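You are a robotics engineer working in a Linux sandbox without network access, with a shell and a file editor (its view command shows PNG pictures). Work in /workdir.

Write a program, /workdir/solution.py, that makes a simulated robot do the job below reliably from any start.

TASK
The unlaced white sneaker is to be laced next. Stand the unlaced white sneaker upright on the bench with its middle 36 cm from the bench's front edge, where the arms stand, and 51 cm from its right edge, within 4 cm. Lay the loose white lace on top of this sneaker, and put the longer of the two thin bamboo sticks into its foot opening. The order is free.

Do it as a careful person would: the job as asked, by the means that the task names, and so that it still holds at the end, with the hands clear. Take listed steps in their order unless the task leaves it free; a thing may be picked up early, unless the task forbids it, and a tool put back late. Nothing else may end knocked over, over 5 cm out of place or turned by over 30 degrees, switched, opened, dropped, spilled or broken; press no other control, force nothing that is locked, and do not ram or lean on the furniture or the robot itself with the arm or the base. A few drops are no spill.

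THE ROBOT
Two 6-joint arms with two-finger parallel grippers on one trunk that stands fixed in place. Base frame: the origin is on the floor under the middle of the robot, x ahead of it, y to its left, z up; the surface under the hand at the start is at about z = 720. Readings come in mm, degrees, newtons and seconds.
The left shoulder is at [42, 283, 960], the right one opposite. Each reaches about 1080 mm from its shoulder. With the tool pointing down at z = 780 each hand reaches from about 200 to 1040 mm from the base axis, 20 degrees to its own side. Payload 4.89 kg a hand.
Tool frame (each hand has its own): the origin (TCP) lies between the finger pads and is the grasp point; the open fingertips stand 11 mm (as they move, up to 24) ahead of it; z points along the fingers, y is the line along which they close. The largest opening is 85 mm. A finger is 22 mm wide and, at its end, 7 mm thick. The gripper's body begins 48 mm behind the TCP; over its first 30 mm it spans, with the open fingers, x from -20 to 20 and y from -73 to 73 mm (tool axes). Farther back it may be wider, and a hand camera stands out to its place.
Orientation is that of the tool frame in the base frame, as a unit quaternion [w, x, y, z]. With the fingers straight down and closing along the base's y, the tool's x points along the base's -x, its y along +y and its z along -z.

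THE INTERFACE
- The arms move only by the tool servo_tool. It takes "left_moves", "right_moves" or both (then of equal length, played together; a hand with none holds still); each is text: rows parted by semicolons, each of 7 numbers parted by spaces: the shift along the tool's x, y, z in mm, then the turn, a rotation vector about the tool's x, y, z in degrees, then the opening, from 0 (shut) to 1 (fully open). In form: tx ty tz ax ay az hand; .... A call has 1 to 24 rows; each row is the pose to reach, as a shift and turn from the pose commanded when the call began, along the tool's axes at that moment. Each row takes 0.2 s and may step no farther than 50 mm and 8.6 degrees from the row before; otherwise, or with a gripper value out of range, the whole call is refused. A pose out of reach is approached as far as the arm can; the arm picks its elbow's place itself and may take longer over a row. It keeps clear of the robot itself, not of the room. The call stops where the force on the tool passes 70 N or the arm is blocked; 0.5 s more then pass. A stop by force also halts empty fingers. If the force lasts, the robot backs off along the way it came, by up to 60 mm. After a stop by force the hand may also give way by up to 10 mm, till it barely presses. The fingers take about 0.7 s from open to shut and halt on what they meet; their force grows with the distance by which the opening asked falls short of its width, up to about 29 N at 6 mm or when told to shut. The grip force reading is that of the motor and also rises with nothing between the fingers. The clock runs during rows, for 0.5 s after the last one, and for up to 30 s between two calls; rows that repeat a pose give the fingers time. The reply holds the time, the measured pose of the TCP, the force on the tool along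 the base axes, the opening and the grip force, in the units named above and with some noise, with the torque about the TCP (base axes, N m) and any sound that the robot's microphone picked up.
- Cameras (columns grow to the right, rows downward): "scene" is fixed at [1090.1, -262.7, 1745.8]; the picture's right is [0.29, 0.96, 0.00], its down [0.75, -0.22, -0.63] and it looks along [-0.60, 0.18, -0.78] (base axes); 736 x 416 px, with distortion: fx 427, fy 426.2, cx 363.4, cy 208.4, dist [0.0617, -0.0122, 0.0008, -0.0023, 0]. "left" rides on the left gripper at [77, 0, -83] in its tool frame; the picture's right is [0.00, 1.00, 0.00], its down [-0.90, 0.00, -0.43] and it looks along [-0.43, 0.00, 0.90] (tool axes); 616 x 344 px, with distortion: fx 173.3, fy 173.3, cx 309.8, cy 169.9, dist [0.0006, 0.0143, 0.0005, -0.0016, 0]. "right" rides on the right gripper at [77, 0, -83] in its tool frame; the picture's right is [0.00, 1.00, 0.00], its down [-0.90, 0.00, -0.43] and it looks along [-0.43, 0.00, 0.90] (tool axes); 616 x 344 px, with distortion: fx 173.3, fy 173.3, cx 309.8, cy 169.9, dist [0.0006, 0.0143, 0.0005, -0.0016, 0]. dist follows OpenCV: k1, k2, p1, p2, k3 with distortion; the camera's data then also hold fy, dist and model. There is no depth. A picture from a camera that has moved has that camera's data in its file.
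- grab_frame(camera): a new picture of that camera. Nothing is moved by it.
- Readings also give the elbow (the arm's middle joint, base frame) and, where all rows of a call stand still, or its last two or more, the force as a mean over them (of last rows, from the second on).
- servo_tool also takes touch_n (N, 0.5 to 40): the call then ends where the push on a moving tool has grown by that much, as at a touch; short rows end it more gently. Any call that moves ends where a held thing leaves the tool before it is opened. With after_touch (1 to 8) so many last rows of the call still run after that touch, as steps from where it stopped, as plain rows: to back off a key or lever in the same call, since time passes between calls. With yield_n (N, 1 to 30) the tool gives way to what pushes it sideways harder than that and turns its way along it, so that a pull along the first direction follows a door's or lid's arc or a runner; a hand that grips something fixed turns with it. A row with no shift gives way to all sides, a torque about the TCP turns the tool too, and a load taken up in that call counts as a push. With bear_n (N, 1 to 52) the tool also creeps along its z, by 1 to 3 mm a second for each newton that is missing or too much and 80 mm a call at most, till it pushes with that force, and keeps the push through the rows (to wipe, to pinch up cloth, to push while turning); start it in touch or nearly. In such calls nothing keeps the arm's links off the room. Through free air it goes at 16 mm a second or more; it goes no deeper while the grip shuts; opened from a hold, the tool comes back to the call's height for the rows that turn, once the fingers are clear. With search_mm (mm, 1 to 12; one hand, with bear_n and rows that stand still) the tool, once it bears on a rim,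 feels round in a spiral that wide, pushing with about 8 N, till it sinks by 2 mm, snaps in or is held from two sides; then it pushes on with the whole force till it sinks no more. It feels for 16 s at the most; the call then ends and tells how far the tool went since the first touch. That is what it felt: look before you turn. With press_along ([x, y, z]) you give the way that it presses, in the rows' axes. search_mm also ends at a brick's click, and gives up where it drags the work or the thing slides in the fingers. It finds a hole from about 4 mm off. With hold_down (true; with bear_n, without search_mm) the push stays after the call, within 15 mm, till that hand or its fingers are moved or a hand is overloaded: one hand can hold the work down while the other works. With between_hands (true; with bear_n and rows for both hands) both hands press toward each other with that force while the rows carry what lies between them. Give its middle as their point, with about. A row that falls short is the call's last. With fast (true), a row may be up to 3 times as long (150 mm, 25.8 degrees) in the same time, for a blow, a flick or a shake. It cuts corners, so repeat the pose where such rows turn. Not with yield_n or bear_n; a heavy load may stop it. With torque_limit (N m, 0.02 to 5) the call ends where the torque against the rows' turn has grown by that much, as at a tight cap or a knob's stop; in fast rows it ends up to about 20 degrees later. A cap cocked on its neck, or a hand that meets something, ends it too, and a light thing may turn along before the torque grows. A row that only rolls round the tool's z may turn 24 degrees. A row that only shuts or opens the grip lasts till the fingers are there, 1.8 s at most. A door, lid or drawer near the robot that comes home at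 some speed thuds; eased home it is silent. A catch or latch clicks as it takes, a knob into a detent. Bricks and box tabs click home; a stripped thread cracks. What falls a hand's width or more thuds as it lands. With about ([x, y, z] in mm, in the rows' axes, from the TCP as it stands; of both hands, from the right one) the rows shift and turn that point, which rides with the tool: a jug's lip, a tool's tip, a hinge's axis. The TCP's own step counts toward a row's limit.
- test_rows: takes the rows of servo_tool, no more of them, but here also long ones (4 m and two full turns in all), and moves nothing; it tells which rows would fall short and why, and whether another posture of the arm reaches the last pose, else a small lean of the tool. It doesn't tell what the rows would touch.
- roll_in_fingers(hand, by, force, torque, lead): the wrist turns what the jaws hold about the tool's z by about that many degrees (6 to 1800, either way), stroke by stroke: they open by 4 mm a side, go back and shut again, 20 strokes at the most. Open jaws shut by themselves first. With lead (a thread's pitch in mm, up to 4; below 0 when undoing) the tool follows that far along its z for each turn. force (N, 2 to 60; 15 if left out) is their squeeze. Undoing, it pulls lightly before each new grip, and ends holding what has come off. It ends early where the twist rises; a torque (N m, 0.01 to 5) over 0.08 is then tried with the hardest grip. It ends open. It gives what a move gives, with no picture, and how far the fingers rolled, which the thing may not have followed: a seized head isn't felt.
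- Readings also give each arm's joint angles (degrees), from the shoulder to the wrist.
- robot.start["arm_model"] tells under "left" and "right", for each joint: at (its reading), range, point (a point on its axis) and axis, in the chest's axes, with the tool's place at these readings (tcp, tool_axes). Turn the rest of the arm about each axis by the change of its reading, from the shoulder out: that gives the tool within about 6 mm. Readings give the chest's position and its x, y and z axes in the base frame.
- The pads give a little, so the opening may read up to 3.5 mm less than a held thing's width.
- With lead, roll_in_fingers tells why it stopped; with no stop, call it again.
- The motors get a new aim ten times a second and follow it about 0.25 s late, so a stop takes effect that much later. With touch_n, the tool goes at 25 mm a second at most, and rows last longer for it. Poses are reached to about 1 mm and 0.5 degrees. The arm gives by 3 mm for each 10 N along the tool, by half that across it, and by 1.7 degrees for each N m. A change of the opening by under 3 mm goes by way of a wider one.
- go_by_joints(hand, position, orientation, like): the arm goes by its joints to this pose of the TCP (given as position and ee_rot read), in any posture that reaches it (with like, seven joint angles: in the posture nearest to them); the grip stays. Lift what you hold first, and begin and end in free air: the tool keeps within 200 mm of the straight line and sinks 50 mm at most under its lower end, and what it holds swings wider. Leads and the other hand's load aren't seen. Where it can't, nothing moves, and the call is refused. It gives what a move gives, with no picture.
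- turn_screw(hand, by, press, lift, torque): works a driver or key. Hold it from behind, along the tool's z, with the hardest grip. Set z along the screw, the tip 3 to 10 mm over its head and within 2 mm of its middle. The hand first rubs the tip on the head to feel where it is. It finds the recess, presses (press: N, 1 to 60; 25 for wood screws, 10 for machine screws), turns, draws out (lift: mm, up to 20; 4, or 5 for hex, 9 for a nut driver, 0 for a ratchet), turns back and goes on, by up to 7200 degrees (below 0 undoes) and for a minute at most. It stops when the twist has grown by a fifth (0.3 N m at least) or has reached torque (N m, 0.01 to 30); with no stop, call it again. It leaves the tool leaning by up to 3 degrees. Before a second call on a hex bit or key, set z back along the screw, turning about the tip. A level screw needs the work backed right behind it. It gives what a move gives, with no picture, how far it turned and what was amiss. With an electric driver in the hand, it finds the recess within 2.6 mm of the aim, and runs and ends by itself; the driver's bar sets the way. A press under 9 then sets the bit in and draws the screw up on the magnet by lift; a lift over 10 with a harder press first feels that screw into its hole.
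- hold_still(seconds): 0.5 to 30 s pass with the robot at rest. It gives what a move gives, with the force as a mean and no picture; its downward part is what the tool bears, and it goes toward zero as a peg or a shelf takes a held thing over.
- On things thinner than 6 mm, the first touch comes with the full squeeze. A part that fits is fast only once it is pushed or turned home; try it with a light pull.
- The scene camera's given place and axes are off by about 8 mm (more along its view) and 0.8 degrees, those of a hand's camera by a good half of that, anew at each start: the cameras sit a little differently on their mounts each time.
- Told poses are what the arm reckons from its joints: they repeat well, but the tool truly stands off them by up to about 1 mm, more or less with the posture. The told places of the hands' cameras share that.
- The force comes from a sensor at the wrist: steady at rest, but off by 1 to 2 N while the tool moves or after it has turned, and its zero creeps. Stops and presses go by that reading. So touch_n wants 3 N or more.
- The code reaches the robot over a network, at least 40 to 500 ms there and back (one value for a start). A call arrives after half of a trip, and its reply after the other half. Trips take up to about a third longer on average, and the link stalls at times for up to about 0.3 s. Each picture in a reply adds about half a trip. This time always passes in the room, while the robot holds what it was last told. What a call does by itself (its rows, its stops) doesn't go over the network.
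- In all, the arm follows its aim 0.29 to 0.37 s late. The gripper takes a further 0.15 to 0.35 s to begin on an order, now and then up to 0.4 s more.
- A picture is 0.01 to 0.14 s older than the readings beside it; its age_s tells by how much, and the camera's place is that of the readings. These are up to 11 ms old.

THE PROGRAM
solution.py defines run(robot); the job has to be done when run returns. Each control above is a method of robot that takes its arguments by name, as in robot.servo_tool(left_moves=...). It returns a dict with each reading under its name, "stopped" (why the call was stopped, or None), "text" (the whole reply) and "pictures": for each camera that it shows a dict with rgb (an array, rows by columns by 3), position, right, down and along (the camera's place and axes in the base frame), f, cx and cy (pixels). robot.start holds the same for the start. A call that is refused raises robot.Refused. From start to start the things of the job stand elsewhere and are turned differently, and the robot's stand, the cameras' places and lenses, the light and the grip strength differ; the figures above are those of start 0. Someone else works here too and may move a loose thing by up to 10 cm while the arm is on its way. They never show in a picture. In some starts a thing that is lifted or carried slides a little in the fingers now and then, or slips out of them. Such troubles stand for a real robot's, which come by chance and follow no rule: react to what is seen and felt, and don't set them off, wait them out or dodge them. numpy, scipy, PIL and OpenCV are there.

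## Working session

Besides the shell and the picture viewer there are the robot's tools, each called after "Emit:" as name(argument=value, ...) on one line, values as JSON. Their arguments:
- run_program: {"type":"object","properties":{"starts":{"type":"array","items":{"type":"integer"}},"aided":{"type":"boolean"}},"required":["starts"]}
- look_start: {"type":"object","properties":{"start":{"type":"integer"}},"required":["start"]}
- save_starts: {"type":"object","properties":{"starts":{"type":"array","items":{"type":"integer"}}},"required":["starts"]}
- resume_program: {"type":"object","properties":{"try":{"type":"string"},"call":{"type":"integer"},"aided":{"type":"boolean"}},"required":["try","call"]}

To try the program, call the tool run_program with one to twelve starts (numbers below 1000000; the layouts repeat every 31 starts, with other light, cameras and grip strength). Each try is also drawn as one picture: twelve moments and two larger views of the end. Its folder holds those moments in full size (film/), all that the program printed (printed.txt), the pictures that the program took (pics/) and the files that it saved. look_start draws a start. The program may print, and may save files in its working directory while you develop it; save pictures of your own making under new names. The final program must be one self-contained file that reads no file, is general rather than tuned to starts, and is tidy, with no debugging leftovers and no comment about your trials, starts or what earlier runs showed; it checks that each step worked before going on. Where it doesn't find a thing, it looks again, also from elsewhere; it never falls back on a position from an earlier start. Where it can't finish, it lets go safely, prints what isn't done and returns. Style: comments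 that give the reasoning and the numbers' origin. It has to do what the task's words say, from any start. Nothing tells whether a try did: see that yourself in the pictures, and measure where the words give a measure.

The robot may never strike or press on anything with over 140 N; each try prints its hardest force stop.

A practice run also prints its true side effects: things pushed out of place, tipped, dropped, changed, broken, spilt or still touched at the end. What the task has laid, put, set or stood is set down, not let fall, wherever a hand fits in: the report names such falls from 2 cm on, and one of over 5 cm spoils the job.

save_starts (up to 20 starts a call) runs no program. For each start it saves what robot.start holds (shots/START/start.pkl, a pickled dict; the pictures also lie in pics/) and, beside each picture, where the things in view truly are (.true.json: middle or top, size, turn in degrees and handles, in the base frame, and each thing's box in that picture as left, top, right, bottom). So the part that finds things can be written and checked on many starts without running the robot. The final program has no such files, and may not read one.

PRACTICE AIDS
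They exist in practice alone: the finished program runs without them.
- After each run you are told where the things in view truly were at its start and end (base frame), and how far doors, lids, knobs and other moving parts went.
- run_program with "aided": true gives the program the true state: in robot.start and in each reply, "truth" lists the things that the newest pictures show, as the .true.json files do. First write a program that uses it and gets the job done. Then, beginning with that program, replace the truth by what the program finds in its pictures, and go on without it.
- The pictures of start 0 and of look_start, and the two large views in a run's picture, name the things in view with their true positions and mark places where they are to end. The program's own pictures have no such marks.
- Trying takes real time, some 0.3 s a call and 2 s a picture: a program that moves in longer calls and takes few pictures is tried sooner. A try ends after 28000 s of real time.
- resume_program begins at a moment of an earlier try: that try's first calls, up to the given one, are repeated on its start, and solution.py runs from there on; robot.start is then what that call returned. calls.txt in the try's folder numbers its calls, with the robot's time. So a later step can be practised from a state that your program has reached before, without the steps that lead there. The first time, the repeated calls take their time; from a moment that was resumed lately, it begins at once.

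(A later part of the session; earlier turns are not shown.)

```bash
cd /workdir; cat src/d_job.py
```

```text
# ---------------------------------------------------------------------------- the job

# Just behind its tongue the sneaker is 74 wide, so the fingers (85) fit round it, and they
# stay clear of the stick and the lace.
SNEAKER_GRIP, SNEAKER_WIDTH = np.array([-45.0, -1.0, 64.0]), 74.0
# High enough to pass over the lace's coil (25), low enough to land on its sole if it slips.
SNEAKER_LIFT = 38.0
# The stick is held 140 from its tip, between the very fingertips, pointing away from the camera.
STICK_TIP = np.array([-140.0, 0.0, 22.0])
# With its tip on the insole under the tongue the stick rests on the heel's collar at about 32
# degrees. It goes in steeper, so that the fingers stay over the collar, and settles by 1 cm.
STICK_SLOPE = 40.0
OVER_OPENING, ON_INSOLE = np.array([-95.0, 0.0, 122.0]), np.array([-2.0, 0.0, 27.0])
# How far the fingertips stand ahead of the TCP at each opening as they close. The last two
# steps add 1 to 2, as the strands need room under them when they are squeezed.
CLOSING_ARC = ((68, 17.4), (60, 19.2), (51, 20.6), (42, 21.8), (32, 23.2), (23, 24.8), (15, 26.0))
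# On the middle of the tongue the loops keep the coil from sliding off.
LACE_REST, TONGUE_SLOPE = np.array([25.0, 0.0, 77.0]), 18.0
# From this far beside the sneaker's middle line, the camera sees it past what the hand holds.
BESIDE = 120.0
# Of the 40 that the task allows, this much may be used up; the rest is for errors in seeing.
GOAL_SLACK = 20.0
# Views (yaw, lean) of the sneaker from both sides, slanted so that the hand's shadow misses
# it, and roughly where the wrist is for them, from the sneaker.
VIEW_PAIRS = (((35, 22), (-35, -22)), ((-25, 25), (25, -18)), ((60, 12), (0, -25)))
VIEWING_WRISTS = np.array([(-90.0, -60.0, 0.0), (190.0, -130.0, 0.0)])


class Job:
    def __init__(self, robot):
        self.arm, self.idle = Arm(robot, "right"), Arm(robot, "left")
        self.bench = self.goal = self.sneaker = None
        self.stick_in = self.lace_on = False
        self.failed_grips = []

    def not_done(self):
        placed = self.sneaker is not None and self.sneaker.distance(self.goal) < GOAL_SLACK
        return [text for done, text in ((placed, "the sneaker isn't at its place"),
                                        (self.stick_in, "the stick isn't in the foot opening"),
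                                        (self.lace_on, "the lace isn't on the sneaker")) if not done]

    def do(self):
        self.idle.park()
        self.find_bench()
        self.find_sneaker()
        left_at, given_up, astray = {}, [], None
        # Three steps and a last look do the job; the other rounds are for what goes wrong.
        for _ in range(20):
            DEBUG('STATE', self.sneaker, self.not_done())
            steps = (self.put_stick_in, self.stick_in), (self.lay_lace, self.lace_on)
            step = next((step for step, done in steps if not done and step not in given_up), None)
            # A thing that has gone astray may lie hidden against the sneaker, which could be
            # stood on it. So it is fetched before the sneaker is put right.
            if (step is None or step != astray) and (route := self.plan_route()):
                self.move_sneaker(*route)
            elif step is not None:
                try:
                    grip = step(left_at.get(step))
                    astray = None if self.put_back(grip) else step
                    left_at[step] = Place(*self.arm.position[:2])
                except Missing as reason:
                    print(reason)
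                    given_up.append(step)
            elif self.withdraw():
                return
            self.inspect()
        raise Unfinished("Too many attempts failed.")

    def use_hand_for(self, *points):
        """Changes hands if the points are hard to reach for this one and easier for the other."""
        if self.arm.strain(points) > max(REACH_SLACK, self.idle.strain(points)):
            self.arm.park()
            self.arm, self.idle = self.idle, self.arm
            self.arm.travel(np.r_[points[0][:2], PARK_Z], 0.0)
            if self.sneaker is not None and not self.arm.mount.any():
                self.sneaker = self.measure_sneaker(self.sneaker)[0] or self.sneaker

    # ------------------------------------------------------------------ looking

    def find_bench(self):
        """Looks down beside the right shoulder for the corner, then again from right over it."""
        for x, y in ((230, -640), (330, -800), (380, -480), (200, -950), (400, -250)):
            rough = find_bench_corner(self.arm.look_at(Place(x, y).origin, 450, lean=-5))
            if rough is not None:
                self.bench = find_bench_corner(self.arm.look_at(rough.to_base([150, -5, 0]), 450))
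            DEBUG('BENCH', rough, self.bench)
            if self.bench is not None:
                self.goal = Place(*self.bench.to_base([FROM_FRONT, FROM_RIGHT, 0])[:2], self.bench.yaw)
                DEBUG('GOAL', self.goal)
                return
        raise Unfinished("The bench's front right corner wasn't found.")

    def search(self, seen=None):
        """Pictures, each with the area it shows: where a thing was last seen, then the whole bench."""
        areas = [Place(*self.bench.to_base([x, y, 0])[:2]) for x, y in (
            (200, 620), (420, 700), (200, 350), (200, 900))]
        for yaw, lean in ((0, 5), (-50, -10), (50, 20)):
            if seen is not None:
                yield self.arm.look_at(seen.origin, 400, yaw, lean), seen
            for area in areas:
                yield self.arm.look_at(area.origin, 500, yaw, lean), area

    def measure_sneaker(self, rough, views=VIEW_PAIRS[0]):
        """Looks at a sneaker from two sides; gives its place (None if they disagree) and the pictures.

        The first time that a hand does this, and whenever its views differ a little, it also
        corrects its camera's pose by the sneaker.
        """
        arm = self.arm
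        pictures = [arm.look_at(rough.to_base([-10, 0, 70]), 280, *view)
                    for view in sorted(views, key=lambda view: abs(view[0] - arm.yaw))]
        places = [track_sneaker(picture, rough) for picture in pictures]
        DEBUG('MEASURE', places)
        if None in places or places[0].distance(places[1]) > 20:
            return None, pictures
        if not arm.mount.any() or places[0].distance(places[1]) > 5:
            arm.mount = pictures[0].mount = pictures[1].mount = fit_mount(pictures, places)
        return track_sneaker(pictures[1], places[1]), pictures

    def find_sneaker(self):
        """Finds the white sneaker whose tongue no lace crosses."""
        laced = []
        for picture, area in self.search():
            for rough in sneaker_candidates(picture, area, 400, 180, 0.35):
                if any(rough.distance(other) < 60 for other in laced):
                    continue
                self.use_hand_for(*rough.origin + VIEWING_WRISTS)
                place, pictures = self.measure_sneaker(rough)
                if place is None:
                    continue
                DEBUG('BARE', [crossings(view, place) for view in pictures])
                if max(crossings(view, place) for view in pictures) < 0.15:
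                    self.sneaker = place
                    return
                laced.append(place)
        raise Unfinished("The unlaced white sneaker wasn't found.")

    def sneaker_stayed(self, picture, slack=6.0):
        """Updates the sneaker's place from the picture; tells whether it is seen where it was."""
        before, now = self.sneaker, track_sneaker(picture, self.sneaker)
        self.sneaker = now or before
        DEBUG('TRACK', now)
        return now is not None and now.distance(before) < slack and abs(wrap(now.yaw - before.yaw)) < 5

    def inspect(self):
        """Sees where the sneaker stands, and whether the stick is in it and the lace on it.

        What should be there but isn't seen is looked for again from other sides.
        """
        expected = np.array([self.stick_in, self.lace_on])
        seen, stands = np.zeros(2, bool), False
        for views in VIEW_PAIRS:
            self.use_hand_for(*self.sneaker.origin + VIEWING_WRISTS)
            place, pictures = self.measure_sneaker(self.sneaker, views)
            if place is None:
                self.sneaker_stayed(self.arm.look_at(self.sneaker.origin, 430))
                continue
            self.sneaker, stands = place, True
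            seen |= [stick_in_opening(pictures, place), lace_on_top(pictures, self.bench, place)]
            if (seen >= expected).all():
                break
        self.stick_in, self.lace_on = seen
        if not stands:
            self.sneaker = None
            raise Unfinished("The sneaker isn't seen standing upright any more.")

    def withdraw(self):
        """Takes the hand well clear; tells whether all is then still as it was inspected."""
        picture = self.arm.look_at(self.sneaker.origin, 420, lean=20)
        placed = [find for find, done in ((find_stick, self.stick_in), (find_lace, self.lace_on)) if done]
        return self.sneaker_stayed(picture, 10) and all(
            find(picture, self.sneaker, 240, self.bench, self.sneaker) is None for find in placed)

    # ------------------------------------------------------------------ the sneaker

    def plan_route(self, keep_off=None):
        """Where to turn the sneaker and where to set it down, or None if it is best left standing.

        The toe is to point left: along the bench, either wrist can line the stick and the lace
        up with it. The sneaker goes as near to its place as there is room. If one of those two
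        lies there, or keep_off is a grip that it must leave free, it goes the rest of the way later.
        """
        off = self.sneaker.distance(self.goal)
        may_stay = keep_off is None and (65 < self.sneaker.yaw < 115 or self.lace_on)
        if may_stay and off < GOAL_SLACK:
            return None
        area = Place(*self.bench.to_base([220, FROM_RIGHT + 60, 0])[:2])
        picture = self.arm.look_at(area.origin, 540)
        self.sneaker_stayed(picture)
        room = free_room(picture, area, self.bench, self.sneaker)
        sole = SKIN[SKIN[:, 2] == 0]
        sole = np.vstack([sole, sole / 2])

        def cost(place):
            lack = max(0.0, 12 - room(place.to_base(sole)).min())
            if keep_off is not None:
                lack += max(0.0, 25 - keep_off.clearance(place))
            return place.distance(self.goal) + 0.2 * abs(place.yaw - 90) + 20 * lack

        shifts = (0, -7, 7, -14, 14, -30, 30, -50, 50, -80, 80, -120, 120, -170, 170)
        end = min((Place(self.goal.x + dx, self.goal.y + dy, yaw)
                   for dx in shifts for dy in shifts for yaw in (90, 75, 105)), key=cost)
        DEBUG('END', end, cost(end))
        if may_stay and off < end.distance(self.goal) + 5:
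            return None
        # Turning sweeps a circle of 138; with little turning to do, the direct way will serve.
        spots = area.grid((-150, 150), (-300, 300), 15.0).reshape(-1, 3)
        detour = sum(np.linalg.norm(spots - place.origin, axis=1) ** 2 for place in (self.sneaker, end))
        needed = 165 if abs(wrap(end.yaw - self.sneaker.yaw)) > 30 or off > 130 else 0
        spot = spots[np.argmin(np.sqrt(detour) + 10 * np.maximum(needed - room(spots), 0))]
        DEBUG('SPOT', spot, room(spot))
        return spot, end

    def move_sneaker(self, spot, end):
        self.use_hand_for(self.sneaker.to_base(SNEAKER_GRIP), spot, end.to_base(SNEAKER_GRIP))
        arm = self.arm
        for _ in range(4):
            grip = self.sneaker.to_base(SNEAKER_GRIP)
            # The camera goes on the toe's side, away from the stick, if the wrist allows.
            backward = wrap(self.sneaker.yaw - 180)
            allowed = backward < 90 and all(arm.reaches(np.r_[point[:2], grip[2]], backward)
                                            for point in (grip, spot))
            offset = -180.0 if allowed else 0.0
            arm.travel(grip + 130 * UP, wrap(self.sneaker.yaw + offset))
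            if self.sneaker_stayed(arm.picture()):
                break
        else:
            return
        grip = self.sneaker.to_base(SNEAKER_GRIP)
        arm.move(grip + 75 * UP, wrap(self.sneaker.yaw + offset), step=25, rest=2)
        if not arm.feel(grip, 6, step=5):
            return
        # Asking for 8 less than its width gives the full squeeze. The sneaker narrows upward, so
        # fingers told to shut would drag it along by its collar if it slid down in them.
        arm.shut(width=SNEAKER_WIDTH - 8)
        middle = (self.sneaker.origin - grip) @ arm.axes
        for position, yaw, step in ((self.sneaker.origin, None, 8), (spot, None, 20),
                                    (spot, end.yaw + offset, 20), (end.origin, None, 20)):
            if (abs(arm.width - SNEAKER_WIDTH) > 5
                    or not arm.move(position + SNEAKER_LIFT * UP, yaw, step=step, point=middle)):
                break
        self.sneaker = Place(*(arm.position + arm.axes @ middle)[:2], wrap(arm.yaw - offset))
        if arm.holds:
            arm.feel(np.r_[arm.position[:2], grip[2] - 1], 16, step=3)
        arm.move(opening=1.0, rest=3)

    # ------------------------------------------------------------------ fetching

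    def make_room(self, grip):
        self.move_sneaker(*self.plan_route(grip))
        self.inspect()

    def search_and_uncover(self, last_seen):
        """The search, and then once more with the sneaker moved off the place where it stands."""
        yield from self.search(last_seen)
        covered = self.sneaker
        self.make_room(Grip(covered.origin + FINGERTIP * UP, covered.yaw, 0.0, WIDEST))
        yield from self.search(covered)

    def hover_over(self, name, last_seen, find, grips_for):
        """Finds the stick or the lace and lines the hand up over it; gives the grip as seen from there.

        What is found from afar is looked at from right above before the hand comes down.
        """
        for picture, area in self.search_and_uncover(last_seen):
            points, grip = find(picture, area, 380, self.bench, self.sneaker), None
            for _ in range(0 if points is None else 6):
                area = Place(*points.mean(axis=0)[:2])
                if grip is None:
                    self.use_hand_for(area.origin, self.sneaker.origin)
                    picture = self.arm.look_at(area.origin, 350)
                else:
                    self.arm.travel(np.r_[grip.hover[:2], TRAVEL_Z], grip.yaw, grip.pitch)
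                    self.arm.move(grip.hover, step=25)
                    picture = self.arm.picture()
                points = find(picture, area, 200, self.bench, self.sneaker)
                if points is None:
                    break
                before, grip = grip, self.best_grip(grips_for(points), grip)
                if grip.clearance(self.sneaker) < 3:
                    self.make_room(grip)
                    grip = None
                elif before is not None and np.linalg.norm(grip.hover - before.hover) < 25:
                    self.arm.move(grip.hover, grip.yaw, grip.pitch, grip.width / WIDEST, rest=2)
                    return grip
        raise Missing(f"The {name} wasn't found.")

    def best_grip(self, choices, chosen=None):
        """The best of (cost, grip) that the hand reaches with 10 to spare.

        A lack of room counts against a grip, and so does having failed with it. A small bonus
        keeps the hand from swinging round to a grip that is just as good as the chosen one.
        """
        def alike(grip, other):
            return np.linalg.norm(grip.position - other.position) < 20 and abs(grip.yaw - other.yaw) < 25

        def rating(choice):
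            cost, grip = choice
            return (cost - min(grip.clearance(self.sneaker), 8)
                    + 5 * sum(alike(grip, failed) for failed in self.failed_grips)
                    - 2 * (chosen is not None and alike(grip, chosen)))

        for _, grip in sorted(choices, key=rating):
            if self.arm.reaches(grip.position - 10 * UP, grip.yaw, grip.pitch):
                DEBUG('GRIP', _, grip.clearance(self.sneaker), *grip[:3])
                return grip
        raise Missing("A thing lies out of reach.")

    def carry_to_sneaker(self, offset):
        """Brings what is held beside the sneaker and makes sure of the sneaker's place from there."""
        arm = self.arm
        if not arm.rise(step=14):
            return False
        for _ in range(3):
            yaw = wrap(self.sneaker.yaw + offset)
            camera = self.sneaker.to_base([0, BESIDE, 290]) - 15 * heading(yaw)
            if not arm.holds or not arm.move(camera - tool_axes(yaw) @ CAMERA, yaw, 0.0, step=25, rest=2):
                return False
            if self.sneaker_stayed(arm.picture()):
                return arm.holds
        return False

    def put_back(self, grip):
        """If the hand still holds a thing, lays it back where it was taken from and tells so."""
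        arm = self.arm
        if not arm.holds:
            return False
        if np.linalg.norm(arm.position - grip.position) > 10:
            arm.rise()
            arm.move(np.r_[grip.position[:2], TRAVEL_Z], grip.yaw, grip.pitch, step=25)
            arm.feel(grip.position, 6, step=10)
        arm.move(opening=grip.width / WIDEST, rest=3)
        return True

    # ------------------------------------------------------------------ the stick

    @staticmethod
    def stick_grips(ends):
        """(cost, grip) for either end; the camera is better on the robot's side, off the clutter."""
        for tip, other in (ends, ends[::-1]):
            yaw = angle_of(tip - other)
            position = ends.mean(axis=0) + STICK_LENGTH / 2 * heading(yaw) - tool_axes(yaw) @ STICK_TIP
            yield -heading(yaw)[0], Grip(position, yaw, 0.0, 21.0)

    def pinch_stick(self, grip):
        """The stick is only 4 thick, so the fingertips feel for the bench and shut right there."""
        arm = self.arm
        return (arm.feel(grip.position + 8 * UP, 6, step=15)
                and not arm.feel(grip.position - 6 * UP, 4, step=1.5)
                and arm.shut() and arm.width < 7)

    def put_stick_in(self, last_seen):
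        """One attempt; gives the grip that was tried."""
        grip = self.hover_over("longer stick", last_seen, find_stick, self.stick_grips)
        arm = self.arm
        if not self.pinch_stick(grip):
            self.failed_grips.append(grip)
        elif self.carry_to_sneaker(0):
            # It is tilted beside the sneaker, so that its tip can't catch the tongue.
            beside, over, inside = self.sneaker.to_base([OVER_OPENING + (0, BESIDE, 0), OVER_OPENING, ON_INSOLE])
            if (arm.move(beside, self.sneaker.yaw, STICK_SLOPE, step=25, turn=6, point=STICK_TIP)
                    and arm.move(over, step=25, rest=2, point=STICK_TIP) and arm.holds):
                arm.feel(inside, 4, step=6, point=STICK_TIP)
                # The collar is 80 high at its lowest; a tip 25 under that is inside.
                if self.sneaker.to_own(arm.position + arm.axes @ STICK_TIP)[2] < 55:
                    arm.move(opening=0.3, rest=3)
                    arm.move(arm.position - 50 * arm.axes[:, 2], step=12)
                    self.stick_in = True
                else:
                    arm.move(over, step=12, point=STICK_TIP)
        return grip

    # ------------------------------------------------------------------ the lace

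    @staticmethod
    def lace_grips(points):
        """(cost, grip) all round; the open fingers best gather the coil across its narrow way.

        Close to the robot the arm gets down to the bench only with the hand leaning.
        """
        for yaw in np.arange(-170.0, 171.0, 10.0):
            frame = Place(*points.mean(axis=0)[:2], yaw)
            along, across, _ = frame.to_own(points).T
            sides = np.percentile(across[np.argsort(abs(along))[:len(along) // 3]], [1, 99])
            # Loose ends are better on the camera's side, where the toe will bear them.
            cost = across.std() + 0.1 * (along.max() + along.min()) + max(np.ptp(sides) - 68, 0)
            for pitch in (0.0, 15.0, -15.0, 30.0, -30.0):
                # A leaning fingertip (22 wide) stands on its corner.
                axes = tool_axes(yaw, pitch)
                position = frame.to_base([0, sides.mean(), 11 * abs(axes[2, 0])]) - FINGERTIP * axes[:, 2]
                yield cost + 0.08 * abs(pitch), Grip(position, yaw, pitch, WIDEST)

    def gather_lace(self, grip):
        """Sweeps the whole coil together; a turn left hanging would pull it off the sneaker.

        The hand follows the fingertips' arc step by step, so that they just brush the bench. If
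        they push with more than 5 N, as on a strand, it eases off; the arm gives 1 mm for 4 N.
        """
        arm = self.arm
        if not arm.feel(grip.position, 8, step=15):
            return False
        free, eased = arm.push, 0.0
        for width, ahead in CLOSING_ARC:
            arm.move(grip.position + (FINGERTIP - ahead - eased) * arm.axes[:, 2], opening=width / WIDEST)
            eased += max(arm.push - free - 5, 0) / 4
        return arm.shut(arm.position + UP)

    def lay_lace(self, last_seen):
        """One attempt; gives the grip that was tried."""
        grip = self.hover_over("white lace", last_seen, find_lace, self.lace_grips)
        arm = self.arm
        if not self.gather_lace(grip):
            self.failed_grips.append(grip)
        elif self.carry_to_sneaker(-180):
            rest, tips = self.sneaker.to_base(LACE_REST), FINGERTIP * UP
            if (arm.move(rest + 95 * UP, wrap(self.sneaker.yaw - 180), -TONGUE_SLOPE, step=20, rest=3, point=tips)
                    and arm.move(rest + 30 * UP, step=10, point=tips) and arm.holds):
                arm.feel(rest - 6 * UP, 3, step=2.2, point=tips)
                # Opened in steps, the bunched coil spreads without springing off.
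                position = arm.position + 2 * UP
                for opening in (0.25, 0.4, 0.6, 1.0):
                    arm.move(position, opening=opening)
                arm.rise(step=10)
                self.lace_on = True
        return grip

    def let_go(self):
        """Sets down whatever is still held, right where it is, and takes the hand clear."""
        arm = self.arm
        if arm.holds:
            arm.move(np.r_[arm.position[:2], BENCH_Z + FINGERTIP], step=10, touch_n=6)
            arm.move(opening=min(1.0, arm.width / WIDEST + 0.3), rest=3)
        arm.rise(TRAVEL_Z + 100)


def run(robot):
    job = Job(robot)
    try:
        job.do()
    except (Unfinished, robot.Refused) as reason:
        print(reason)
        job.let_go()
    if job.not_done():
        print(f"Not finished: {'; '.join(job.not_done())}.")
    else:
        print("Done: the sneaker stands at its place, with the stick in it and the lace on top.")
```

```bash
cd /workdir; cat src/b_see.py
```

```text
# ---------------------------------------------------------------------------- seeing

class Picture:
    """A hand camera's picture with its geometry.

    mount corrects the camera's told pose: a shift and a rotation vector in its own axes.
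    """

    def __init__(self, data, mount, fingers_open):
        self.data, self.mount = data, mount
        # Logarithms make shadows an offset that cancels in differences; the 10 grey levels
        # added keep the grain of nearly black pixels from counting.
        rgb = cv2.GaussianBlur(np.asarray(data["rgb"], np.float32), (0, 0), 0.6)
        red, green, blue = np.moveaxis(np.log(rgb + 10.0), -1, 0)
        # The gripper fills a wedge that widens downward from just under the picture's middle;
        # open fingers leave a window in it.
        rows, columns = np.indices(red.shape)
        below, aside = rows - data["cy"] - 14, abs(columns - data["cx"])
        window = fingers_open & (aside < 44) & (below < 85)
        self.free = ((below < 0) | (aside > 80 + 1.8 * below) | window).astype(np.float32)
        # The grey-blue bench is the coolest colour that fills much of any view. Colours are
        # measured from it, which takes out the camera's colour cast.
        cast = np.float32(np.percentile(blur(red - blue, 2)[self.free > 0], 22))
        self.red = np.ascontiguousarray(red)
        self.warmth = red - blue - cast
        self.yellow = np.minimum(red, green) - blue - cast

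    def pose(self, mount=None):
        mount = self.mount if mount is None else mount
        axes = np.stack([self.data[name] for name in ("right", "down", "along")], axis=1)
        turn = Rotation.from_rotvec(mount[3:], degrees=True).as_matrix()
        return np.asarray(self.data["position"]) + axes @ mount[:3], axes @ turn

    def project(self, points, mount=None):
        """Pixels (column, row) of points in the base frame, by OpenCV's lens model."""
        position, axes = self.pose(mount)
        seen = (points - position) @ axes
        x, y = (np.clip(seen[..., i] / np.maximum(seen[..., 2], 1e-3), -3, 3) for i in (0, 1))
        k1, k2, p1, p2, k3 = self.data.get("dist", np.zeros(5))
        # The model holds only out to the picture's corners.
        r = np.minimum(x * x + y * y, 4.5)
        radial = 1 + r * (k1 + r * (k2 + r * k3))
        u = x * radial + 2 * p1 * x * y + p2 * (r + 2 * x * x)
        v = y * radial + p1 * (r + 2 * y * y) + 2 * p2 * x * y
        return np.stack([self.data["f"] * u + self.data["cx"],
                         self.data.get("fy", self.data["f"]) * v + self.data["cy"]], axis=-1)

    def sample(self, layer, grid, border=cv2.BORDER_REPLICATE):
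        """The layer's values at a grid of points: a view without perspective."""
        pixels = self.project(grid).astype(np.float32)
        return cv2.remap(layer, pixels, None, cv2.INTER_LINEAR, borderMode=border)

    def clear_of(self, point):
        """How far beside a stick there its colour has faded: 6 mm, or from afar 4 pixels."""
        return max(6.0, 4 * np.linalg.norm(point - self.pose()[0]) / self.data["f"])

    def shows(self, grid, sneaker=None, margin=3):
        """Which points are in view, hidden neither by the gripper nor by the sneaker."""
        free = self.free.copy()
        if sneaker is not None:
            outline = cv2.convexHull(np.rint(self.project(sneaker.to_base(SKIN))).astype(np.int32))
            cv2.fillConvexPoly(free, outline, 0)
            cv2.polylines(free, [outline], True, 0, 2 * margin)
        return self.sample(free, grid, cv2.BORDER_CONSTANT) > 0.99


def disc(size):
    return cv2.getStructuringElement(cv2.MORPH_ELLIPSE, (size, size))


def blur(image, sigma):
    return cv2.GaussianBlur(np.asarray(image, np.float32), (0, 0), sigma)


def peak(image):
    return np.unravel_index(image.argmax(), image.shape)


def find_bench_corner(picture):
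    """The bench's front right corner, with x along its right edge, or None.

    The grey-blue top is much cooler in colour than the floor, in light and in shadow.
    """
    under, step = picture.pose()[0], 2.0

    def right_edge(yaw):
        grid = Place(under[0], under[1], yaw).grid((-260, 300), (-260, 260), step)
        warmth, shown = blur(picture.sample(picture.warmth, grid), 1), picture.shows(grid)
        # Clipped, so that the edge's length counts and not a few strongly coloured things.
        drop = np.clip(warmth[:, :-4] - warmth[:, 4:], -0.3, 0.3) * (shown[:, :-4] & shown[:, 4:])
        strength = drop.mean(axis=0)[10:-10]
        return strength.max(), int(strength.argmax()) + 12, grid, warmth, shown

    strength, edge, grid, warmth, shown = max(map(right_edge, range(-15, 16)), key=lambda e: e[0])
    if strength < 0.04:
        return None
    # The robot's plate may overhang the front edge, so only a strip 6 to 16 mm inside the
    # right edge is followed forward. The corner is where it first turns cool for good.
    inside = np.median(warmth[:, edge + 3:edge + 9], axis=1)
    contrast = (np.median(warmth[:, edge - 9:edge - 2], axis=1) - inside) * shown[:, edge]
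    top = np.median(inside[contrast > 0.5 * min(contrast.max(), 0.5)])
    is_bench = (contrast > 0.15) & (inside < top + 0.2)
    first = int(np.argmax(np.cumsum(np.where(is_bench, -1, 1) * shown[:, edge]))) + 1
    rows = first + np.flatnonzero(is_bench[first:])
    if len(rows) < 30 or first < 8 or not shown[first - 8, edge]:
        return None
    # Going outward, the edge is where the top's colour ends; a drawer may show beyond it.
    outward = warmth[rows, edge + 8:edge - 9:-1]
    columns = edge + 8.5 - np.argmax(outward > inside[rows, None] + 0.2, axis=1)
    slope, offset = siegelslopes(columns, rows)
    along, across = grid[1, 0] - grid[0, 0], grid[0, 1] - grid[0, 0]
    corner = grid[0, 0] + first * along + (offset + slope * first) * across
    return Place(*corner[:2], angle_of(along + slope * across))


def loop_marks(picture):
    """How much each pixel looks like a lace loop (0 to 1): a small spot of pure yellow."""
    around = np.maximum(cv2.morphologyEx(picture.yellow, cv2.MORPH_OPEN, disc(25)), WHITE)
    return np.clip((picture.yellow - around - 0.06) / 0.25, 0, 1).astype(np.float32)


def sneaker_candidates(picture, area, reach, turn, least):
    """Places within reach and turn of area where a white sneaker seems to stand, best first.

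    Scored are yellow at both rows of loops, no colour on the tongue and the toe cap, and a
    foot opening that is bluer than the bench.
    """
    step, pad = 3.0, 40
    size = int(2 * reach / step)
    span = (-reach - pad * step, reach + pad * step)

    def views(layer, points):
        heights = {z: blur(picture.sample(layer, area.grid(span, span, step, z), cv2.BORDER_CONSTANT), 1)
                   for z in set(points[:, 2])}
        return [(point, heights[point[2]]) for point in points]

    def mean(part, yaw):
        shifts = [np.rint(about_z(yaw)[:2] @ point / step).astype(int) + pad for point, _ in part]
        return np.mean([np.sqrt(view[i:i + size, j:j + size])
                        for (i, j), (_, view) in zip(shifts, part)], axis=0)

    marks = loop_marks(picture)
    right_row, left_row = views(marks, LOOPS[:5]), views(marks, LOOPS[5:])
    coloured = views(np.clip((picture.warmth - WHITE - 0.12) / 0.2, 0, 1), WHITE_TOP)
    blue = views(np.clip((-picture.warmth - BARE) / 0.2, 0, 1), FOOT_OPENING)
    yaws = np.arange(-turn, turn, 4.0)
    scores = np.array([np.sqrt(mean(right_row, yaw) * mean(left_row, yaw))
                       * (1 - mean(coloured, yaw)) * mean(blue, yaw) for yaw in yaws])
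    grid = area.grid(span, span, step)[pad:pad + size, pad:pad + size]
    best, found = scores.max(axis=0), []
    while best.max() > least and len(found) < 3:
        i, j = peak(best)
        found.append(Place(*grid[i, j, :2], wrap(area.yaw + yaws[scores[:, i, j].argmax()])))
        DEBUG('cand', found[-1], best.max())
        best[np.linalg.norm(grid - grid[i, j], axis=-1) < 90] = 0
    return found


def match_loops(picture, sneaker):
    """The loops that are seen within 6 mm of where this place puts them, and their pixels."""
    marks = loop_marks(picture)
    labels, count = ndimage.label(marks > 0.3)
    if count == 0:
        return LOOPS[:0], np.zeros((0, 2))
    spots = np.array(ndimage.center_of_mass(marks, labels, range(1, count + 1)))[:, ::-1]
    points = sneaker.to_base(LOOPS)
    position, axes = picture.pose()
    off, nearest = cKDTree(spots).query(picture.project(points))
    near = off * ((points - position) @ axes[:, 2]) / picture.data["f"] < 6.0
    return LOOPS[near], spots[nearest[near]]


def fit_sneaker(picture, sneaker):
    """The place refined to the loops' pixels, or None where too few fit an upright sneaker."""
    for _ in range(3):
        loops, pixels = match_loops(picture, sneaker)
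        if len(loops) < 4:
            return None
        x, y, yaw = least_squares(lambda v: (picture.project(Place(*v).to_base(loops)) - pixels).ravel(),
                                  sneaker, loss="soft_l1").x
        sneaker = Place(x, y, wrap(yaw))
    DEBUG('loops', len(loops))
    return sneaker


def track_sneaker(picture, last):
    """The sneaker's place near where it last stood (it may be moved by 10 cm), or None.

    A low score is let through, as the lace may cover some of the loops.
    """
    fits = (fit_sneaker(picture, place) for place in sneaker_candidates(picture, last, 135, 60, 0.2))
    return next(filter(None, fits), None)


def fit_mount(pictures, places):
    """The correction of the camera's pose under which views from different sides agree.

    places are where each picture shows the sneaker. The told pose is off by about 4 mm and
    0.5 degrees; that holds the parts of the correction which the views can't tell apart.
    """
    matches = [match_loops(picture, place) for picture, place in zip(pictures, places)]

    def misfit(v):
        return np.concatenate(
            [(picture.project(Place(*v[:3]).to_base(loops), v[3:]) - pixels).ravel()
             for picture, (loops, pixels) in zip(pictures, matches)]
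            + [v[3:6] / 4.0, v[6:] / 0.5])

    fit = least_squares(misfit, np.r_[places[0], np.zeros(6)], loss="soft_l1")
    DEBUG('mount', fit.x, np.sqrt(np.mean(fit.fun ** 2)))
    return fit.x[3:]


def vamp_view(picture, sneaker):
    """Brightness over the tongue, between the rows of loops; rows run toward the toe."""
    own = Place(0, 0).grid((-12, 50), (-15, 15.5), 1.0, -BENCH_Z)
    own[..., 2] = 87.0 - 0.35 * own[..., 0]
    return picture.sample(picture.red, sneaker.to_base(own))


def crossings(picture, sneaker):
    """How much the brightness goes up and down along the tongue.

    A bare tongue's own stripes run lengthwise, so this is small unless a lace lies across.
    """
    view = blur(vamp_view(picture, sneaker), 1)
    lengthwise = np.ones((15, 1), np.uint8)
    rough = (cv2.morphologyEx(view, cv2.MORPH_CLOSE, lengthwise)
             - cv2.morphologyEx(view, cv2.MORPH_OPEN, lengthwise))
    return float(rough.mean())


def tan_lines(picture, grid, angles=range(0, 180, 2)):
    """The ends of the thin straight tan things on this flat square grid, the longest first.

    Bamboo is yellower than what lies to either side of it, be that bench, cloth or shoe.
    """
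    down, right = grid[1, 0] - grid[0, 0], grid[0, 1] - grid[0, 0]
    size = len(grid)
    aside = round(picture.clear_of(grid[size // 2, size // 2]) / np.linalg.norm(down))
    view = np.where(picture.shows(grid), picture.sample(picture.yellow, grid), np.nan)
    runs = []
    for angle in angles:
        turn = cv2.getRotationMatrix2D((size / 2, size / 2), float(angle), 1)
        turned = cv2.warpAffine(view, turn, (size, size), borderValue=np.nan)
        sides = np.maximum(np.roll(turned, aside, axis=0), np.roll(turned, -aside, axis=0))
        ridge = cv2.blur(np.nan_to_num(turned - sides), (3, 1))
        # Along each row, the stretch over which ridge most outweighs no ridge.
        total = np.cumsum(np.clip(ridge / 0.12, 0, 1) - 0.6, axis=1)
        gain = total - np.minimum.accumulate(total, axis=1)
        for row in find_peaks(gain[3:-3].max(axis=1), height=4, distance=5)[0] + 3:
            end = gain[row].argmax()
            start = total[row, :end].argmin() + 1
            rows, columns = np.mgrid[row - 3:row + 4, start:end + 1].reshape(2, -1)
            line = np.polyfit(columns, rows, 1, w=np.maximum(ridge[rows, columns], 1e-3))
            ends = [cv2.invertAffineTransform(turn) @ (c, np.polyval(line, c), 1) for c in (start, end)]
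            runs.append((gain[row, end], grid[0, 0] + np.array(ends) @ [right, down]))
    lines = []
    for _, ends in sorted(runs, key=lambda run: -run[0])[:150]:
        # Parts of a line turn up again at nearby angles.
        if all(np.linalg.norm(np.linspace(*line, 40) - ends.mean(axis=0), axis=1).min() > 8
               for line in lines):
            lines.append(ends)
    return lines


def find_stick(picture, area, reach, bench, sneaker):
    """The ends of the longer stick where it lies on the bench within reach of area, or None.

    The yellow rims of the black shoes' soles are as thin and as long. But their colour is
    stronger, and they don't have the same even ground on both sides.
    """
    for ends in tan_lines(picture, area.grid((-reach, reach), (-reach, reach), 1.5, 2.0)):
        aside = picture.clear_of(ends.mean(axis=0))
        # From afar an end may fade into a stain, so twice as much may be missing.
        missing = (STICK_LENGTH - np.linalg.norm(ends[1] - ends[0])) / STICK_SLACK
        if not -1 < missing < (2 if aside > 7 else 1) or bench.to_own(ends.mean(axis=0))[:2].min() < 10:
            continue
        strip = Place(*ends.mean(axis=0)[:2], angle_of(ends[1] - ends[0])).grid(
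            (-70, 70), (-2 * aside, 2.1 * aside), aside / 2, 2.0)
        uneven = np.ptp(picture.sample(picture.red, strip)[:, [0, 1, 2, 6, 7, 8]], axis=1)
        colour = picture.sample(picture.yellow, strip)[:, 4]
        DEBUG('line', ends, np.percentile(uneven, 40), np.median(colour))
        if (np.percentile(uneven, 40) < 0.32 and np.median(colour) < 0.5
                and picture.shows(strip, sneaker)[:, 4].mean() > 0.6):
            return ends
    return None


def find_lace(picture, area, reach, bench, sneaker):
    """Points on the white lace where it lies on the bench within reach of area, or None.

    It is the thickest tangle of thin light strands with bare bench showing around them.
    """
    step = 2.0
    grid = area.grid((-reach, reach), (-reach, reach), step, 6.0)
    shown = picture.shows(grid, sneaker) & (bench.to_own(grid)[..., :2] > 8).all(axis=-1)
    red, warmth = picture.sample(picture.red, grid), blur(picture.sample(picture.warmth, grid), 1)
    if not (shown & (warmth < WHITE / 2)).any():
        return None
    ground = picture.sample(cv2.morphologyEx(picture.red, cv2.MORPH_OPEN, disc(13)), grid)
    # Grain makes up to about 8 grey levels, which counts for more in the shade.
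    lighter = red - ground - 8 / np.exp(ground)
    dark = ground < np.percentile(red[shown & (warmth < WHITE / 2)], 80) + 0.25
    bare = shown & dark & (abs(warmth) < BARE) & (lighter < 0.1)

    def share_bare(size):
        return blur(bare, size / step) / np.maximum(blur(shown, size / step), 0.1)

    strands = (shown & dark & (lighter > np.maximum(0.1, 0.3 * cv2.dilate(lighter, disc(15))))
               & (abs(warmth - WHITE) < 0.12) & (share_bare(30) > 0.3))
    thickness = blur(strands, 18 / step) * share_bare(50) * strands
    labels, _ = ndimage.label(cv2.dilate(strands.astype(np.uint8), disc(5)))
    points = grid[strands & (labels == labels[peak(thickness)])]
    DEBUG('lace', thickness.max(), len(points) * step ** 2, pics=(strands, bare, thickness * 3))
    # The coil covers about 3000 mm2; chips in the paint cover far less.
    return points if thickness.max() > 0.2 and len(points) * step ** 2 > 1200 else None


def free_room(picture, area, bench, sneaker):
    """A function that tells how far points are from the bench's edges and the things on it.

    Things are warmer in colour than the bench or lighter than what is around them. What
    isn't in view counts as taken, what the sneaker hides as free.
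    """
    step = 3.0
    grid = area.grid((-300, 300), (-500, 500), step)
    red = picture.sample(picture.red, grid)
    unlike = ((blur(picture.sample(picture.warmth, grid), 1) > BARE)
              | (red - ndimage.median_filter(red, 15) > 0.12))
    # Deep shade has no colour to tell.
    lit = red > np.median(red) - 0.7
    labels, _ = ndimage.label(unlike & lit & picture.shows(grid, sneaker, 5), np.ones((3, 3)))
    # Chips in the paint are under 20 mm across.
    things = (labels > 0) & (np.bincount(labels.ravel())[labels] * step ** 2 > 20 ** 2)
    taken = things | ~picture.shows(grid) | (bench.to_own(grid)[..., :2] < 8).any(axis=-1)
    DEBUG('room', pics=(taken, picture.sample(picture.data['rgb'], grid)))
    tree = cKDTree(grid[taken][:, :2])
    return lambda points: tree.query(points[..., :2])[0]


def stick_in_opening(pictures, sneaker):
    """Whether the stick is seen rising out of the foot opening from both sides.

    Each picture is laid on the slope from the insole to the heel's collar. Only a stick that
    lies on that slope shows at the same place in both.
    """
    own = Place(0, 0).grid((-170, -20), (-75, 75), 1.5, -BENCH_Z)
    own[..., 2] = 26.0 - 0.64 * own[..., 0]
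    crossing = []
    for picture in pictures:
        lines = tan_lines(picture, sneaker.to_base(own), range(50, 131, 2))
        if not lines:
            return False
        ends = sneaker.to_own(lines[0])
        rear, front = ends[np.argsort(ends[:, 0])]
        DEBUG('IN', rear, front)
        if front[0] - rear[0] < 45:
            return False
        crossing.append(np.interp(-75, (rear[0], front[0]), (rear[1], front[1])))
    return abs(crossing[0] - crossing[1]) < 12 and abs(np.mean(crossing)) < 25


def lace_on_top(pictures, bench, sneaker):
    """Whether strands cross the tongue and no part of the coil lies on the bench beside it."""
    DEBUG('ON', [crossings(picture, sneaker) for picture in pictures])
    return (max(crossings(picture, sneaker) for picture in pictures) > 0.07
            and all(find_lace(picture, sneaker, 150, bench, sneaker) is None for picture in pictures))
```

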